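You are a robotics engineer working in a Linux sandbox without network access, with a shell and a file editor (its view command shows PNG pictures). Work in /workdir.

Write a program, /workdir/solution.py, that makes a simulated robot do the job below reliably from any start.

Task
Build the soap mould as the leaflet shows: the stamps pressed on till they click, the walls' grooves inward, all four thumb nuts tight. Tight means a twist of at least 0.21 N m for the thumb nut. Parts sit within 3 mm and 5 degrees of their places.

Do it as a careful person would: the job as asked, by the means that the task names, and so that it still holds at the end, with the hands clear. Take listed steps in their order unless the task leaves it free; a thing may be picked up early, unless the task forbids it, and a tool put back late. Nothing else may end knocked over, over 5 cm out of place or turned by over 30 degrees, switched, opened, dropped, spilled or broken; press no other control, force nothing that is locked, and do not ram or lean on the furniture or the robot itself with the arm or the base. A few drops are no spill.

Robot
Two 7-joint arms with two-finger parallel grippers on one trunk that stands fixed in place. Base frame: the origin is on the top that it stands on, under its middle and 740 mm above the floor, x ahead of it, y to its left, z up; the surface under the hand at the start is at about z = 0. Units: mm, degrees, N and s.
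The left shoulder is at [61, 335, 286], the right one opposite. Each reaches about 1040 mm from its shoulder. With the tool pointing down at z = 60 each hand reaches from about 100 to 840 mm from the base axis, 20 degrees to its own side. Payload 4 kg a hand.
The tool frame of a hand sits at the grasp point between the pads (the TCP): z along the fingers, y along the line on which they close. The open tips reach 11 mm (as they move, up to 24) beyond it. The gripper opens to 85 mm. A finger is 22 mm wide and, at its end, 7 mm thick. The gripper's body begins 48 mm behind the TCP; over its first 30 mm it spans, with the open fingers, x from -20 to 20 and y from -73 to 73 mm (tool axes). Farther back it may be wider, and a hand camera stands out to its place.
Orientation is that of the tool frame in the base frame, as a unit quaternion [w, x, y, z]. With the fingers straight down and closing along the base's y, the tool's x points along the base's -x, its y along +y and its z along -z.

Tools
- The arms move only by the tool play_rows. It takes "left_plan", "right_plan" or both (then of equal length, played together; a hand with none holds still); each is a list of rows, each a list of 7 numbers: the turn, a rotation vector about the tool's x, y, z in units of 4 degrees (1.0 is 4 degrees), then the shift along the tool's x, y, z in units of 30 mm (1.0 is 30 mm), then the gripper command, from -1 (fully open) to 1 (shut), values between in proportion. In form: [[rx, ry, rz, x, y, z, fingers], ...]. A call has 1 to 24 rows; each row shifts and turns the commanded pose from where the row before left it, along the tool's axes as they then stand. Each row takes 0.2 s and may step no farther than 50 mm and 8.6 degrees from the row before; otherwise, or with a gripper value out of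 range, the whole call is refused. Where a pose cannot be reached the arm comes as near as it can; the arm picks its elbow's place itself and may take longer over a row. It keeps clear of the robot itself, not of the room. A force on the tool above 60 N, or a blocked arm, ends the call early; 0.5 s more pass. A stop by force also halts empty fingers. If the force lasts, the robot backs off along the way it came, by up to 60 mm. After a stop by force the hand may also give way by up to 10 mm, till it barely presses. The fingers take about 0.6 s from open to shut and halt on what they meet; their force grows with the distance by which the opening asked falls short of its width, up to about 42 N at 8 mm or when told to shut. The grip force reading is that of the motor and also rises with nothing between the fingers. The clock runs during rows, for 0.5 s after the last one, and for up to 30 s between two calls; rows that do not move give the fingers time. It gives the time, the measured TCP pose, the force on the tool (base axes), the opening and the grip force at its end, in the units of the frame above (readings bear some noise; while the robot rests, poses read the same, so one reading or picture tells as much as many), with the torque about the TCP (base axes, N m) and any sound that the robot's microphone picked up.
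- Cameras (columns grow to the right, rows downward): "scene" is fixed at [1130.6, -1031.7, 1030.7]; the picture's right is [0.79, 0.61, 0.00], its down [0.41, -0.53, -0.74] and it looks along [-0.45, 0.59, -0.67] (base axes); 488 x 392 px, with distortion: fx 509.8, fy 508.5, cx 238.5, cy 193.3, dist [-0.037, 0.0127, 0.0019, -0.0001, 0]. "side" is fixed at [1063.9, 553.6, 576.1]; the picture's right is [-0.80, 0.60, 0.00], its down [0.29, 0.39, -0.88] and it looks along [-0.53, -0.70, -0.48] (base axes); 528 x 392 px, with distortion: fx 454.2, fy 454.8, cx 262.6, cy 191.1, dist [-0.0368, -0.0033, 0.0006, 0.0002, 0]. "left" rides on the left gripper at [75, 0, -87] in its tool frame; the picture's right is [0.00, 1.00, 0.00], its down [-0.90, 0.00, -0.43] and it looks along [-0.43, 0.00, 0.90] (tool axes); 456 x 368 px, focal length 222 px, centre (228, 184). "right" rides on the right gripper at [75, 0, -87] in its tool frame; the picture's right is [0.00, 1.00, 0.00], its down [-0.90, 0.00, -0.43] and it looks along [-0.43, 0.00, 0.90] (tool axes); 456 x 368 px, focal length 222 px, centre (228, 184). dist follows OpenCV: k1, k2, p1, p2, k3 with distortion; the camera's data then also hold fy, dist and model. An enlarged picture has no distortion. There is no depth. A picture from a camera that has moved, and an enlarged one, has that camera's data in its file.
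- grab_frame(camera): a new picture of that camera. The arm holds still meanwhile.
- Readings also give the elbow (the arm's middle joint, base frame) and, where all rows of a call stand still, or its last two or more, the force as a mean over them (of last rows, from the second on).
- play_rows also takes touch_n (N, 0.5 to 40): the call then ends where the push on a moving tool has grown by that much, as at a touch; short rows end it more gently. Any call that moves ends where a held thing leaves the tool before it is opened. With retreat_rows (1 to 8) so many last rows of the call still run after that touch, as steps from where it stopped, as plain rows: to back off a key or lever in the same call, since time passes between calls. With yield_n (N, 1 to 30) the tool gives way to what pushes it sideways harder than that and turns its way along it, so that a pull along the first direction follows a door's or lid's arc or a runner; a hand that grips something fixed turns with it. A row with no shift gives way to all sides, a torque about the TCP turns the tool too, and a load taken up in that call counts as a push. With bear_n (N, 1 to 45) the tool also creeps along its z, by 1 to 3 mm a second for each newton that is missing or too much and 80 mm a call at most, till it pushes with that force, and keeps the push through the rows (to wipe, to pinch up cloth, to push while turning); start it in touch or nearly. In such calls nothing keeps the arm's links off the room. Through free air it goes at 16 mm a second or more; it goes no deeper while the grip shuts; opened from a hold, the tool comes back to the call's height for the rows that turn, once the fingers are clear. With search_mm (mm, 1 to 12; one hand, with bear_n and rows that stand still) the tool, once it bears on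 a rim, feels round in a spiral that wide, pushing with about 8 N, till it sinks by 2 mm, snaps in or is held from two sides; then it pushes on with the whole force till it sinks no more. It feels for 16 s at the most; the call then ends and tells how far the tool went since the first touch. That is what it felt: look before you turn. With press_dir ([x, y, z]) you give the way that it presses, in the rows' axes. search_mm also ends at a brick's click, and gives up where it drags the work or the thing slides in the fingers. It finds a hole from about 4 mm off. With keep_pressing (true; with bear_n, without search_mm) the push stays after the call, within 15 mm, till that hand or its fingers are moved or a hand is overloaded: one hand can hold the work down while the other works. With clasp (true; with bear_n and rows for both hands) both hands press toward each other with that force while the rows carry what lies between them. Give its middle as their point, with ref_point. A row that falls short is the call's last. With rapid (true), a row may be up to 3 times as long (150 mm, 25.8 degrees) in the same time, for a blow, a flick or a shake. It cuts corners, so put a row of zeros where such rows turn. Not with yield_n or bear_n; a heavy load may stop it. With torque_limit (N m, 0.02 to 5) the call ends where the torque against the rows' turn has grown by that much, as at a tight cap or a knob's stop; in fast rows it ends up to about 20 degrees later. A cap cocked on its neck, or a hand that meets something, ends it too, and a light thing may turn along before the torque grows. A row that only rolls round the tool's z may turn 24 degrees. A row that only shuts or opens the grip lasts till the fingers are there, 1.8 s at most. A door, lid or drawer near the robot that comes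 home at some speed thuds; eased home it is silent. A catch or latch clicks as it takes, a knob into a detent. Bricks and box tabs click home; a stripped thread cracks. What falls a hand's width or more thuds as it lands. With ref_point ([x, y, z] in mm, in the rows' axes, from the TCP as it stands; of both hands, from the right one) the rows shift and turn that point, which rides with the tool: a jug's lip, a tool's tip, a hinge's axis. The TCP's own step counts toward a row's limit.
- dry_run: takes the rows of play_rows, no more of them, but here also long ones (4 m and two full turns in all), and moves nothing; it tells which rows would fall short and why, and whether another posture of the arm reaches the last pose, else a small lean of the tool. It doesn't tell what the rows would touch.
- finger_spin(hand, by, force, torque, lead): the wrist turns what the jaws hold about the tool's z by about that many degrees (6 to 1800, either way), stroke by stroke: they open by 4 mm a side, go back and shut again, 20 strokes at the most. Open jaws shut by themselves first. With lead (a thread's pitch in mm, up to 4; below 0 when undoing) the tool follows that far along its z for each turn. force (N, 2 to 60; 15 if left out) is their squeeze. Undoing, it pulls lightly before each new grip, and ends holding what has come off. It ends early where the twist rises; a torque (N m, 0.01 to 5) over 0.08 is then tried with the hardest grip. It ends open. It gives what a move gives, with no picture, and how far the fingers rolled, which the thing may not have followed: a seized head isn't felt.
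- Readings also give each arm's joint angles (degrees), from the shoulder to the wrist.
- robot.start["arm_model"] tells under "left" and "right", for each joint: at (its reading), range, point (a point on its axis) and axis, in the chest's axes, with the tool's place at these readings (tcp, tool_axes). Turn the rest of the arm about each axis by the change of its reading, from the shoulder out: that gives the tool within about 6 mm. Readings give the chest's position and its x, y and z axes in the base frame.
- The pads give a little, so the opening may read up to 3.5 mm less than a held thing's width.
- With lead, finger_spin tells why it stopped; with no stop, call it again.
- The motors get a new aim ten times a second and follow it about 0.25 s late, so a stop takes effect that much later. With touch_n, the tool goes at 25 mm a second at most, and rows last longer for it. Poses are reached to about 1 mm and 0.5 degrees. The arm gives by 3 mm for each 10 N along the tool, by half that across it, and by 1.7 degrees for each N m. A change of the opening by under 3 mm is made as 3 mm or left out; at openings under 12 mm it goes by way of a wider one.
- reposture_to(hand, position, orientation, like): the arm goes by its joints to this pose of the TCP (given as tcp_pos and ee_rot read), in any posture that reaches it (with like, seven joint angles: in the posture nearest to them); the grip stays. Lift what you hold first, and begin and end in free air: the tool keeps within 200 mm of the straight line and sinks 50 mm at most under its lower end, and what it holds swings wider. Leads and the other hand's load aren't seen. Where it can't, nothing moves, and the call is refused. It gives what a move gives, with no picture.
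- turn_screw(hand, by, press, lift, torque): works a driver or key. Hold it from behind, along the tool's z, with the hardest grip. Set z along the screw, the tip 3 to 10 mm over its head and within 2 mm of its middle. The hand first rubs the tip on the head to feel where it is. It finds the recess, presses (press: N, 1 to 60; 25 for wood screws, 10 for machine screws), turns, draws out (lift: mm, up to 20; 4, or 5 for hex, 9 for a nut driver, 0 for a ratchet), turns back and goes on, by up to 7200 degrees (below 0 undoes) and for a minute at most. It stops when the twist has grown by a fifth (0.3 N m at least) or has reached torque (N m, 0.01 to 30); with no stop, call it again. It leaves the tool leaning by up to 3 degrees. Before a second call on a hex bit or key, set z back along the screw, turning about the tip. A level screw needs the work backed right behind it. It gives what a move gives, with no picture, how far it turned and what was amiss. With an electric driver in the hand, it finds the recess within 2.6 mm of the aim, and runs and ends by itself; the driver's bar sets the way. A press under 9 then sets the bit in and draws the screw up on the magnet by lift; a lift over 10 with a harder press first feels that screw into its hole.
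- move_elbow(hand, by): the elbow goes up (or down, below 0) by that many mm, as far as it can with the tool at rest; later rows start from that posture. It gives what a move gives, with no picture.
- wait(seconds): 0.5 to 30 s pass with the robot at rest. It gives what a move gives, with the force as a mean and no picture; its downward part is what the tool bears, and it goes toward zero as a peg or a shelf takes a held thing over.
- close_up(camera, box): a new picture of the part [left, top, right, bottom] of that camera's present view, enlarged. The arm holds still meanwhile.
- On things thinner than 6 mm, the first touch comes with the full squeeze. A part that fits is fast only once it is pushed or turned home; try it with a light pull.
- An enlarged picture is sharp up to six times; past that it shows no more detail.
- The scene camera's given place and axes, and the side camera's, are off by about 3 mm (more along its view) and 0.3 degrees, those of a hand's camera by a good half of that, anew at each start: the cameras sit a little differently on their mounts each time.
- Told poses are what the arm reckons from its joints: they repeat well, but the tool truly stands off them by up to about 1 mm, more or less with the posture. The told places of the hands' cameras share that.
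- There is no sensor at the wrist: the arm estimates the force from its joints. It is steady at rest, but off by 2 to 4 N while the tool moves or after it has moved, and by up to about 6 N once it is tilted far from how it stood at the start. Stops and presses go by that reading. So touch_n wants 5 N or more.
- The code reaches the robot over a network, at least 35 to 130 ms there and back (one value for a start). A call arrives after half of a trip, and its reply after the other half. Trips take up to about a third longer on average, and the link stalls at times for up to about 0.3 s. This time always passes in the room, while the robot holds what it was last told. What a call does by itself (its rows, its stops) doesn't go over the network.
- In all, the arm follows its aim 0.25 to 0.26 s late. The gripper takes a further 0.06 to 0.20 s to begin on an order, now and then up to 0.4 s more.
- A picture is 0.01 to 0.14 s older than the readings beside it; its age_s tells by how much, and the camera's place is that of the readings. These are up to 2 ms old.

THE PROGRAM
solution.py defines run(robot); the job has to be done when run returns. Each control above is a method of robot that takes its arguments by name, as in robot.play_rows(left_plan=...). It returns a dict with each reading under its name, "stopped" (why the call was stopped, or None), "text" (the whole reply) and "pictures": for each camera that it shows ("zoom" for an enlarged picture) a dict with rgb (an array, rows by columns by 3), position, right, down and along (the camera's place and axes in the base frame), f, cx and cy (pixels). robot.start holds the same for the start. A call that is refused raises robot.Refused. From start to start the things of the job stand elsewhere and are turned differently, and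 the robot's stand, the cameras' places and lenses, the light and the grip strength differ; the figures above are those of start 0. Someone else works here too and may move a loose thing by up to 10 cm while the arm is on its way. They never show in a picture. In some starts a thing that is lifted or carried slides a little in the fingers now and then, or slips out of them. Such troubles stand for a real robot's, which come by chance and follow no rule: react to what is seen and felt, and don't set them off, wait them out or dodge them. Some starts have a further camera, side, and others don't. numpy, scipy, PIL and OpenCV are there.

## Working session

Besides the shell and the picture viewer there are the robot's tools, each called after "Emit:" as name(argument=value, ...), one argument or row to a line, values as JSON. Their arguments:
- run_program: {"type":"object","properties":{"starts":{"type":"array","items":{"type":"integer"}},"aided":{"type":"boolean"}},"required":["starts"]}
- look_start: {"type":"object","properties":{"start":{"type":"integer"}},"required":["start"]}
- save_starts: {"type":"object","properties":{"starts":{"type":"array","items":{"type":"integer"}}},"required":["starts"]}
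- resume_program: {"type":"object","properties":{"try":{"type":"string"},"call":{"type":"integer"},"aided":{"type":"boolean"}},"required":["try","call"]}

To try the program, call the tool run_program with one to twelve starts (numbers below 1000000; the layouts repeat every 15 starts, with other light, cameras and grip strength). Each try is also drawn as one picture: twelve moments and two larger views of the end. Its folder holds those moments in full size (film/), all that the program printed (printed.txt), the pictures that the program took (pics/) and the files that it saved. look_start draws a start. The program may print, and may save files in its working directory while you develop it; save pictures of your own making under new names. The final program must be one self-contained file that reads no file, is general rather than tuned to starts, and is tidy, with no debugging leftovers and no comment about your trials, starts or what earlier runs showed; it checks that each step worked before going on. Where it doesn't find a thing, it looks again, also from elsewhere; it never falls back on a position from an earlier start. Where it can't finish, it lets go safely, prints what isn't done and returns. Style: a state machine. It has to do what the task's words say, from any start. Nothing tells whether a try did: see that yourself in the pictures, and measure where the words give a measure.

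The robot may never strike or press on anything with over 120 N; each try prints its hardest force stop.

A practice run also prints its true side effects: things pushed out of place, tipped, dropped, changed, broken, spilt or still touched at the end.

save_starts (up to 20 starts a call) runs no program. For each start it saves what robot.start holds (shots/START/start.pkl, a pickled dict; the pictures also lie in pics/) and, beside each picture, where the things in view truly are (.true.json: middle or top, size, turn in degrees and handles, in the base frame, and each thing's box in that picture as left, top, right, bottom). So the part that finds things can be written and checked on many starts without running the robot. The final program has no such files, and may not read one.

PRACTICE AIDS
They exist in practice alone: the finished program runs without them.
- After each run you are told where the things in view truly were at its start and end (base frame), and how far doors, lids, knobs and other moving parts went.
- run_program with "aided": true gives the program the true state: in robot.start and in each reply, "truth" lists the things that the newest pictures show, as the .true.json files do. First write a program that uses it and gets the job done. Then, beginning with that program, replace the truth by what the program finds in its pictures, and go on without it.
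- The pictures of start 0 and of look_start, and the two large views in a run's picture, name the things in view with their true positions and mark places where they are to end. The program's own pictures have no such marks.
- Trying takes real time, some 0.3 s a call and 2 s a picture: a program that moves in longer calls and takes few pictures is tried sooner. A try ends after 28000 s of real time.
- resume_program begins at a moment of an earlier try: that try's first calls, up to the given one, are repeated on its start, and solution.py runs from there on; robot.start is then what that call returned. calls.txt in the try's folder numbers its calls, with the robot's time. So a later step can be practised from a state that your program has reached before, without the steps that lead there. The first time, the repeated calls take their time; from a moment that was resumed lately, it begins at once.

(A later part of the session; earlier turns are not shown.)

```bash
cd /workdir && cat build.sh && wc -l src/*.py && cat dev/cfg.json && ls runs | tail -5
```

```text
#!/bin/bash
cd /workdir; cat src/[0-9]*.py "$@" > solution.py; python3 -m py_compile solution.py
    15 src/00_head.py
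   111 src/10_geometry.py
   194 src/20_arm.py
   141 src/30_picture.py
   213 src/40_shapes.py
    57 src/45_kinds.py
   124 src/50_fitting.py
    85 src/52_scene.py
   381 src/55_finding.py
    83 src/60_grasps.py
   177 src/70_worker.py
   161 src/80_planning.py
   473 src/90_job.py
  2215 total
{"max_setbacks":6,"dump":1,"no_tighten":1}
022_start39
022_start40
022_start41
022_start42
022_start44
```

```bash
cd /workdir && cat src/90_job.py
```

```text
# ---------------------------------------------------------------- the job

FIRST_LOOKS = [(420, -90), (420, 90), (520, -250), (520, 250), (330, 0)]
STATIONS = [(x, y) for row, y in enumerate(range(-480, 481, 160)) for x in ((-20, 170), (170, -20))[row % 2]]
SURVEY_BOX, SURVEY_RAY = (76, 0, 380, 245), unit([(-0.17, 0, 1)])
FINGER_BOXES = ((88, 207, 184, 285), (272, 207, 368, 285))
ENTRY_SWAYS, ENTRY_DEPTH = (0.0, 0.9, 1.4, 1.9), 6.0
NUT_TORQUE, NUT_PITCH = 0.3, 1.0
MOST_SETBACKS = 8


def directions_round(axis, count, slope=0.55):
    """Directions evenly spread round the upright, the first toward the axis."""
    return [unit(Z + slope * turn(Z * (heading(axis) + 360 * index / count)) @ X) for index in range(count)]


def seat_error(part, kit):
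    """How far a part is from its seat, in mm and in degrees."""
    place = inverse(kit @ part.seat) @ part.place
    turned = swing(Z, place[:3, 2]) if part.kind.is_round else turn_of(place[:3, :3])
    return np.linalg.norm(place[:3, 3]), np.linalg.norm(turned)


class Job:
    """The state machine: each state is a method that gives the next state."""

    def __init__(self, robot):
        self.link = Link(robot)
        self.workers = left, right = [Worker(self.link, name) for name in ("left", "right")]
        self.scene = left.scene = right.scene = Scene([left.arm, right.arm])
        left.other, right.other = right, left
        self.worker, self.part = right, None
        self.setbacks = self.surveys = self.reviews = 0
        self.random = np.random.default_rng(0)

    def run(self):
        state = self.find_mould
        while state:
            try:
                state = state()
            except Setback as setback:
                print(f"Setback: {setback}.")
                self.setbacks += 1
                state = self.recover if self.setbacks <= MOST_SETBACKS else self.finish

    def jitter(self, count):
        """Noise for the planners' costs, so that a step that failed is tried in another way."""
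        return self.random.uniform(0, 6 * min(self.setbacks, 4), count)

    def use(self, worker):
        worker.other.park()
        self.worker = worker
        return worker

    def best_placed(self, point):
        """The worker that has a point most easily in reach."""
        tools = [pose(point + Z * 100, tool_rotation(yaw)) for yaw in range(0, 360, 45)]
        return min(self.workers, key=lambda worker: worker.arm.strain(tools).min() + 3 * (worker is not self.worker))

    def find_mould(self):
        """Looks over the table for the mould's base, then calibrates both cameras on it."""
        for worker in self.workers:
            worker.open_to(FULL_OPENING)
            worker.move(glide(worker.tool, shifted(worker.tool, Z * max(400 - worker.tool[2, 3], 0))))
        worker, pictures = self.use(self.worker), []
        for x, y in FIRST_LOOKS:
            worker.travel(pose((x, y, 400), tool_rotation(worker.arm.side * -20)))
            pictures.append(worker.picture([0, 0, *worker.lens.size]))
            kit = find_base(pictures[-2:]) if len(pictures) > 1 else None
            if kit is not None:
                break
        else:
            raise Setback("the mould's base is not in sight")
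        self.scene.mat = self.scene.kit = max((kit, kit @ spun(Z * 180)),
                                              key=lambda mat: edge_support(MAT, mat, pictures, slack=4)[0])
        kits = [self.calibrate(self.use(hand)) for hand in (worker, worker.other)]
        self.scene.mat = self.scene.kit = mean_pose(kits)
        return self.survey

    def calibrate(self, worker):
        pictures = []
        for yaw in (0, -90, -180):
            rotation = tool_rotation(heading(self.scene.kit[:3, 0]) + worker.arm.side * (yaw - 30))
            aim = worker.lens.mount[:3, 3] + 330 * SURVEY_RAY[0]
            worker.travel(pose(apply(self.scene.kit, Z * BASE_TOP) - rotation @ aim, rotation))
            pictures.append(worker.picture(SURVEY_BOX))
        kit = calibrate(worker.lens, self.scene.kit, pictures, [worker.picture(box) for box in FINGER_BOXES])
        if edge_support(BASE, kit, pictures)[0] < 0.45:
            self.scene.kit = None
            raise Setback(f"the {worker.name} camera does not show the base clearly")
        measure_grey(worker.lens, kit, pictures)
        return kit

    def survey(self):
        """Takes pictures all over the table, each time from other places, and finds the loose parts in them."""
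        scene, pictures = self.scene, []
        shift = self.random.uniform(-45, 45, 2) * (self.surveys > 0)
        self.surveys += 1
        spots = apply(scene.mat, [[[*(station + shift), MAT_TOP]] for station in STATIONS])
        costs = {worker: [worker.vantage(spot, Z, 380, 0.1, SURVEY_RAY)[0] + 10 * (spot[0, 1] * worker.arm.side < 0)
                          for spot in spots] for worker in self.workers}
        for worker in (self.worker, self.worker.other):
            self.use(worker).open_to(FULL_OPENING)
            for spot in spots[np.less(costs[worker], costs[worker.other])][::int(worker.arm.side)]:
                with contextlib.suppress(NoWay):
                    worker.travel(worker.vantage(spot, Z, 380, 0.1, SURVEY_RAY)[1])
                    pictures.append(worker.picture(SURVEY_BOX))
        self.find_kit_again(pictures)
        before, scene.parts = scene.parts, scene.seated()
        wanted = {kind: len(scene.free_seats(kind)) for step in STEPS for kind in step}
        for find in (find_slabs, find_rounds):
            for kind, place in find(wanted, pictures, scene.mat, scene.things()):
                same = [part for part in before if part.inspected and part.kind.colour == kind.colour
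                        and np.linalg.norm(part.place[:3, 3] - place[:3, 3]) < 3]
                part = Part(same[0].kind if same else kind, place, inspected=bool(same))
                for seat in scene.free_seats(NUTS) if kind.colour == NUTS.colour else ():
                    if np.linalg.norm(apply(inverse(scene.kit @ seat), place[:3, 3]) * (1, 1, 0.3)) < 4:
                        part = Part(NUTS, pose(place[:3, 3]), seat)
                scene.parts.append(part)
        return self.choose

    def find_kit_again(self, pictures):
        scene = self.scene
        inside = [(part.kind.shape, part.place) for part in scene.seated()]
        kit = fit_edges(BASE, scene.kit, pictures, inside, 3, (3, 3, 0.3, 0.05, 0.05, 1))
        if edge_support(BASE, kit, pictures, inside, 0.8)[0] < 0.45:
            kit = find_base(views_of(scene.kit[:3, 3], pictures))
            if kit is None:
                raise Setback("the mould's base is not in sight")
            kit = max((kit, kit @ spun(Z * 180)), key=lambda option: option[:3, 0] @ scene.kit[:3, 0])
        scene.move_kit(kit)

    def choose(self):
        """Takes the next part of the first step of the leaflet that is not done."""
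        for step in STEPS:
            parts = [part for part in self.scene.parts if part.kind in step and not part.home
                     and (part.seat is not None or self.scene.free_seats(part.kind))]
            if parts:
                parts.sort(key=lambda part: (part.seat is None, self.best_placed(part.place[:3, 3]) is not self.worker,
                                             self.random.random() * self.setbacks))
                self.part = parts[0]
                return self.inspect if self.part.seat is None else self.fasten
            lacking = [kind.name for kind in step if self.scene.free_seats(kind)]
            if lacking:
                raise Setback(f"no {lacking[0]} is in sight")
        return self.review

    def inspect(self):
        """Looks closely at the part from several sides to learn just how it lies."""
        part, others = self.part, self.scene.things(self.part)
        worker = self.use(self.best_placed(part.place[:3, 3]))
        worker.open_to(FULL_OPENING)
        if part.kind.is_round:
            outline = part.place[:3, 3] + corners(Shape([(-np.full(3, 20), np.full(3, 20))]), np.eye(4))
            pictures = [worker.look_at(outline, way, 200) for way in directions_round(part.place[:3, 2], 3)]
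            score, part.kind, place = fit_round(look_alikes(part.kind), part.place[:3, 3], pictures, others, [part.place])
        else:
            pictures = []
            for way in directions_round(np.cross(Z, part.place[:3, 0]), 2):
                pictures.append(worker.look_at(corners(part.kind.shape, part.place), way, 240))
                if part.kind in SLABS[:2]:
                    pictures.append(worker.picture_of(corners(Shape([((-35, -11, -23), (35, 11, 23))]), part.place)))
            score, place = fit_slab(part.kind, part.place, pictures, others)
        if score < 0.5:
            raise Setback(f"the {part.kind.name} is not where it was")
        part.place, part.inspected = right_way_up(part.kind, place, pictures, others), True
        return self.pick if any(part.kind in step for step in self.open_steps()[:1]) else self.choose

    def open_steps(self):
        return [step for step in STEPS if sum(part.home and part.kind in step for part in self.scene.parts)
                < sum(len(kind.seats) for kind in step)]

    def pick(self):
        """Grips the part, after a last look at it between the open fingers, and lifts it."""
        part = self.part
        plan = plan_pick(part, [self.worker, self.worker.other], self.jitter)
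        if plan is None:
            self.scene.felt = []
            raise Setback(f"the {part.kind.name} leaves no room for the fingers")
        worker, part.place, grasp, opening = plan
        self.use(worker).open_to(opening)
        worker.travel(backed(part.place @ grasp.tool, APPROACH))
        part.place = self.aim_at(part.place, self.scene.things(part))
        self.take(part.place, grasp)
        worker.withdraw(Z)
        return self.carry

    def aim_at(self, place, others, doubt=0.7):
        """The part's pose as the working hand sees it now, where that agrees with the pose known."""
        part, shape = self.part, self.part.kind.shape
        picture = self.worker.picture_of(corners(shape, place))
        turns = np.array([2, 2, 0.01] if part.kind.is_round else [1, 0.3, 0.5])
        seen = fit_edges(shape, place, [picture], others, 3, np.r_[1, 1, 1, turns] * doubt)
        if edge_support(shape, seen, [picture], others)[0] < 0.45:
            raise Setback(f"the {part.kind.name} is not where it was")
        return seen

    def take(self, place, grasp):
        worker, part, goal = self.worker, self.part, place @ grasp.tool
        if not worker.reach_in(goal):
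            self.scene.felt.append((Shape(list(finger_boxes(worker.opening))[:2]), backed(worker.tool, -36)))
            raise Setback(f"the fingers met something on their way to the {part.kind.name}")
        worker.settle(goal, tolerance=0.7)
        worker.close_on(part, grasp.taken_at(inverse(place) @ worker.tool))

    def look_at_hold(self, doubt=(1, 0, 0, 0, 0, 0)):
        """Measures how the part sits in the fingers, and tells whether it has stayed as it was.

        The hand's own camera sees a slab edge on: that shows a slip, but not how it went.
        """
        worker, kind = self.worker, self.part.kind
        worker.check_grip()
        picture = worker.picture_of(corners(kind.shape, worker.held_place))
        expected = picture.tool @ inverse(worker.hold.grasp.tool)
        if not kind.is_round:
            expected = fit_between_pads(kind, expected, picture, doubt)
        support, place = fit_held(kind, expected, picture)
        if kind.is_round and support < 0.4:
            raise Setback(f"the {kind.name} is not clearly seen in the fingers")
        stayed = support > 0.4 and edge_shift(kind.shape, expected, place, picture) < 2
        if stayed or kind.is_round:
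            worker.hold.grasp = Grasp(inverse(place if kind.is_round else expected) @ picture.tool, worker.hold.grasp.width)
        return stayed

    def look_from_side(self):
        """Shows a slab that has slipped to the other hand's camera, to learn how it sits now."""
        worker = self.worker
        worker.feel_to(shifted(worker.tool, Z * 40), 25)
        worker.travel(pose(self.scene.kit[:3, 3] + (60, 60 * worker.arm.side, 200), tool_rotation(180)))
        outline = apply(worker.tool, list(itertools.product((-150, 150), (0,), (-25, 85))))
        picture = worker.other.look_at(outline, 0.7 * Z - worker.arm.side * Y, 260)
        worker.other.park()
        worker.check_grip()
        support, place = fit_from_side(self.part.kind, worker.held_place, worker.tool, worker.opening, picture)
        if support < 0.45:
            raise Setback(f"the {self.part.kind.name} is not clearly seen in the fingers")
        worker.hold.grasp = worker.hold.grasp.taken_at(inverse(place) @ worker.tool)
        self.look_at_hold((1, 0.7, 0.7, 0.15, 0.15, 0.15))

    def carry(self):
        """Decides whether this hand can put the part in, or the other one has to take it."""
        if not self.look_at_hold() and not self.part.kind.is_round:
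            self.look_from_side()
        self.worker.hold.plans += 1
        if self.worker.hold.plans > 8:
            raise Setback(f"the {self.part.kind.name} keeps slipping")
        _, seat, _, _ = plan_seating(self.worker, self.part, self.worker.hold.grasp)
        return self.hand_over if seat is None else self.insert

    def hand_over(self):
        """Holds the part out for the other hand, which takes it from its upper side."""
        giver, receiver, part = self.worker, self.worker.other, self.part
        _, grasp, twin = best_second_grasp(part.kind, giver.hold.grasp,
                                           functools.cache(lambda grasp: plan_seating(receiver, part, grasp)[0]))
        meeting = grasp and plan_meeting(giver, Grasp(twin @ grasp.tool, grasp.width), self.jitter)
        if meeting is None:
            raise Setback(f"the {part.kind.name} cannot be handed over")
        giver.travel(meeting @ giver.hold.grasp.tool)
        if not self.look_at_hold():
            return self.carry
        place, others = giver.held_place @ twin, [(gripper_shape(round(giver.opening)), giver.tool)]
        self.worker = receiver
        receiver.open_to(grasp.width + 12)
        receiver.travel(backed(place @ grasp.tool, 110))
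        place = self.aim_at(place, others, 1.5)
        if not receiver.reach_in(backed(place @ grasp.tool, APPROACH)):
            raise Setback("the hands touched")
        giver.check_grip()
        self.take(self.aim_at(place, others, 1.5), grasp)
        giver.hold = None
        giver.let_go(giver.opening + RELEASE_ROOMS[0][0], -giver.tool[:3, 2])
        giver.feel_to(backed(giver.tool, 40), 15)
        giver.park()
        return self.carry

    def look_at_mould(self):
        """Measures the base, and the play of the walls and dividers on it, as the working hand sees them now."""
        worker, scene = self.worker, self.scene
        pictures = [worker.picture_of(corners(BASE, scene.kit))]
        held = [(self.part.kind.shape, worker.held_place)]
        others = held + [(part.kind.shape, part.place) for part in scene.seated()]
        kit = fit_edges(BASE, scene.kit, pictures, others, 3, (2, 2, 0.2, 0.02, 0.02, 0.5))
        if edge_support(BASE, kit, pictures, others, 0.6)[0] < 0.4:
            raise Setback("the mould's base is not where it was")
        scene.move_kit(kit)
        for part in scene.seated():
            if part.kind in SLABS[:3]:
                part.place = fit_edges(part.kind.shape, kit @ part.seat, pictures, held + scene.things(part, self.part),
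                                       1.5, (0.6, 0.6, 0.05, 0.05, 0.02, 0.3))

    def insert(self):
        """Brings the part over its seat and lowers it, checking that it goes in."""
        worker, part, scene, kind = self.worker, self.part, self.scene, self.part.kind
        _, seat, tool, opening = plan_seating(worker, part, worker.hold.grasp)
        target = inverse(scene.kit) @ tool @ inverse(worker.hold.grasp.tool)
        worker.travel(backed(shifted(tool, (scene.kit[:3, 3] - tool[:3, 3]) * (0.4, 0.4, 0) + Z * 60), 110))
        if not self.look_at_hold():
            return self.carry
        self.look_at_mould()
        place, entry = scene.fitted(kind, target), kind.entry - kind.halt
        worker.travel(shifted(place, Z * (entry + 18)) @ worker.hold.grasp.tool)
        if not self.look_at_hold():
            return self.carry
        self.link.heard, sway = "", ENTRY_SWAYS[worker.hold.tries]
        worker.hold.tries += 1
        seated = self.enter(shifted(place, Z * entry), min(entry, ENTRY_DEPTH), sway) and self.lower(place)
        if not seated and "snap" not in self.link.heard:
            worker.feel_to(shifted(worker.tool, Z * (entry + 15 - self.heights_over(place).min())), 25)
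            if worker.hold.tries == len(ENTRY_SWAYS):
                raise Setback(f"the {kind.name} does not go in")
            return self.carry
        worker.let_go(opening, unit(Z - worker.tool[:3, 2]) if kind.is_round else Z)
        part.seat, part.place = seat, scene.kit @ shifted(seat, Z * kind.halt)
        return self.fasten

    def heights_over(self, place):
        """How far each corner of the held part is above its own in that place."""
        shape = self.part.kind.shape
        return (corners(shape, self.worker.held_place) - corners(shape, place))[:, 2]

    def enter(self, mouth, depth, sway):
        """Lowers the held part by depth into the mouth, circling by sway, and tells whether all of it went in."""
        worker, span = self.worker, self.part.kind.shape.high[0]
        above = shifted(mouth, Z * 2.5) @ worker.hold.grasp.tool
        if not worker.feel_to(above, 14):
            return False
        worker.settle(above, span)
        way = []
        for share in np.linspace(0, 1, 25 if sway else 5)[1:]:
            angle, radius = 8 * math.pi * share, sway * min(1, 8 * (1 - share))
            step = [radius * math.cos(angle), radius * math.sin(angle), 1 - share * (depth + 1),
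                    0, 0, 0.4 * radius * math.sin(0.6 * angle)]
            way.append(nudged(mouth, np.array(step)) @ worker.hold.grasp.tool)
        worker.move(way, touch_n=14 if sway else 8)
        return (self.look_at_hold() or self.part.kind.is_round) and self.heights_over(mouth).max() < -0.5 * depth

    def lower(self, place):
        """Lowers the held part till it rests, and tells whether that is in the place."""
        worker, height = self.worker, math.inf
        for force in (7, 9, 12):
            worker.feel_to(shifted(place, -Z * 2) @ worker.hold.grasp.tool, force)
            before, height = height, self.heights_over(place).mean()
            if height < 1.2 or before - height < 2:
                break
            worker.move([shifted(worker.tool, Z * 2)])
        if not self.part.kind.is_round:
            return height < 6
        self.look_at_hold()
        return self.heights_over(place).max() < 2

    def fasten(self):
        return self.press if self.part.kind in STAMPS else self.tighten if self.part.kind is NUTS else self.confirm

    def over_part(self, grasp):
        """Brings the better placed hand above the seated part, for a grasp from straight above."""
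        part = self.part
        for worker in (self.worker, self.worker.other):
            _, _, tool, _ = plan_release(worker, part, grasp, [part.place])
            if tool is not None:
                self.use(worker).travel(backed(tool, APPROACH))
                return worker, tool
        raise Setback(f"the {part.kind.name} in the mould is out of reach")

    def press(self):
        """Presses the stamp down with the shut finger tips till it clicks."""
        if "snap" not in self.link.heard:
            worker, tool = self.over_part(Grasp(pose(Z * (6 + tip_reach(0)), DOWN), 0))
            worker.open_to(0)
            worker.feel_to(shifted(tool, -Z * 4), 6)
            for force in (30, 45):
                if "snap" not in self.link.heard:
                    worker.play([], rest=20, bear_n=force)
            worker.withdraw(Z, APPROACH)
        if "snap" not in self.link.heard:
            self.part.seat = None
            raise Setback(f"the {self.part.kind.name} did not click")
        return self.done

    def tighten(self):
        """Runs the nut down its rod till the twist is well over what counts as tight."""
        part = self.part
        grasp = Grasp(*rim_grasp(NUT, 0, 6.5))
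        self.worker.open_to(grasp.width + 14)
        worker, tool = self.over_part(grasp)
        worker.open_to(grasp.width + 14)
        seat, part.seat = part.seat, None
        part.place, part.seat = self.aim_at(tool @ inverse(grasp.tool), self.scene.things(part)), seat
        goal = pose(apply(part.place, grasp.tool[:3, 3]), tool[:3, :3])
        if not worker.reach_in(goal):
            raise Setback("the fingers met something on their way to the thumb nut")
        worker.settle(goal)
        for _ in range(5):
            reply = self.link.call("finger_spin", hand=worker.name, by=1800, force=30, torque=NUT_TORQUE, lead=NUT_PITCH)
            tight = "rose to the torque" in reply["text"]
            if tight or "nothing" in reply["text"]:
                break
        part.place = shifted(part.place, Z * (worker.tool[2, 3] - goal[2, 3]))
        worker.let_go(grasp.width + 14, Z)
        if not tight:
            raise Setback("the thumb nut did not come tight")
        return self.confirm

    def confirm(self):
        """Looks whether the part sits in its seat."""
        part, scene, worker = self.part, self.scene, self.worker
        worker.open_to(FULL_OPENING)
        outline = corners(part.kind.shape, part.place)
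        pictures = [worker.look_at(outline, way, 240) for way in directions_round(part.place[:3, 1], 2, 0.35)]
        doubt = (2, 2, 2, 2, 2, 0.01 if part.kind.is_round else 2)
        part.place = fit_edges(part.kind.shape, part.place, pictures, scene.things(part), 2.5, doubt)
        support = edge_support(part.kind.shape, part.place, pictures, scene.things(part))[0]
        distance, angle = seat_error(part, scene.kit)
        if support < 0.4 or distance > 2.7 or angle > 4:
            part.seat = None
            raise Setback(f"the {part.kind.name} does not sit right")
        return self.done

    def done(self):
        part = self.part
        if part.kind in STAMPS:
            part.place = self.scene.kit @ part.seat
        part.home, self.setbacks, self.scene.felt = True, 0, []
        return self.choose

    def review(self):
        """Has each nut tried once more, since tightening one can slacken another."""
        if self.reviews:
            return self.finish
        self.reviews += 1
        for part in self.scene.seated(NUTS):
            part.home = False
        return self.choose

    def free_hands(self):
        """Lays down what a hand holds, and brings both hands into free air."""
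        for worker in sorted(self.workers, key=lambda worker: worker.hold is not None):
            if worker.hold and worker.opening < max(worker.hold.grasp.width - 5, 1.5):
                worker.hold = None
            if not worker.hold:
                worker.let_go(min(worker.opening + 10, FULL_OPENING), -worker.tool[:3, 2])
                worker.park()
                continue
            worker.withdraw(Z)
            tool, opening = plan_setting_down(worker)
            if tool is None:
                raise Setback(f"there is no place to lay the {worker.hold.part.kind.name} down")
            worker.travel(shifted(tool, Z * APPROACH))
            worker.reach_in(shifted(tool, -Z * 2))
            worker.let_go(opening, -worker.tool[:3, 2])

    def recover(self):
        self.free_hands()
        return self.find_mould if self.scene.kit is None else self.survey

    def finish(self):
        """Leaves the hands clear, and tells what is not done."""
        try:
            self.free_hands()
            for worker in self.workers:
                worker.park()
        except Setback as setback:
            print(f"The hands could not be cleared: {setback}.")
        for kind in itertools.chain(*STEPS):
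            lacking = len(kind.seats) - sum(part.home for part in self.scene.seated(kind))
            if lacking:
                print(f"Not done: {lacking} of {len(kind.seats)}, {kind.name}.")
        if not self.open_steps():
            print("The mould is built.")


def run(robot):
    Job(robot).run()
```

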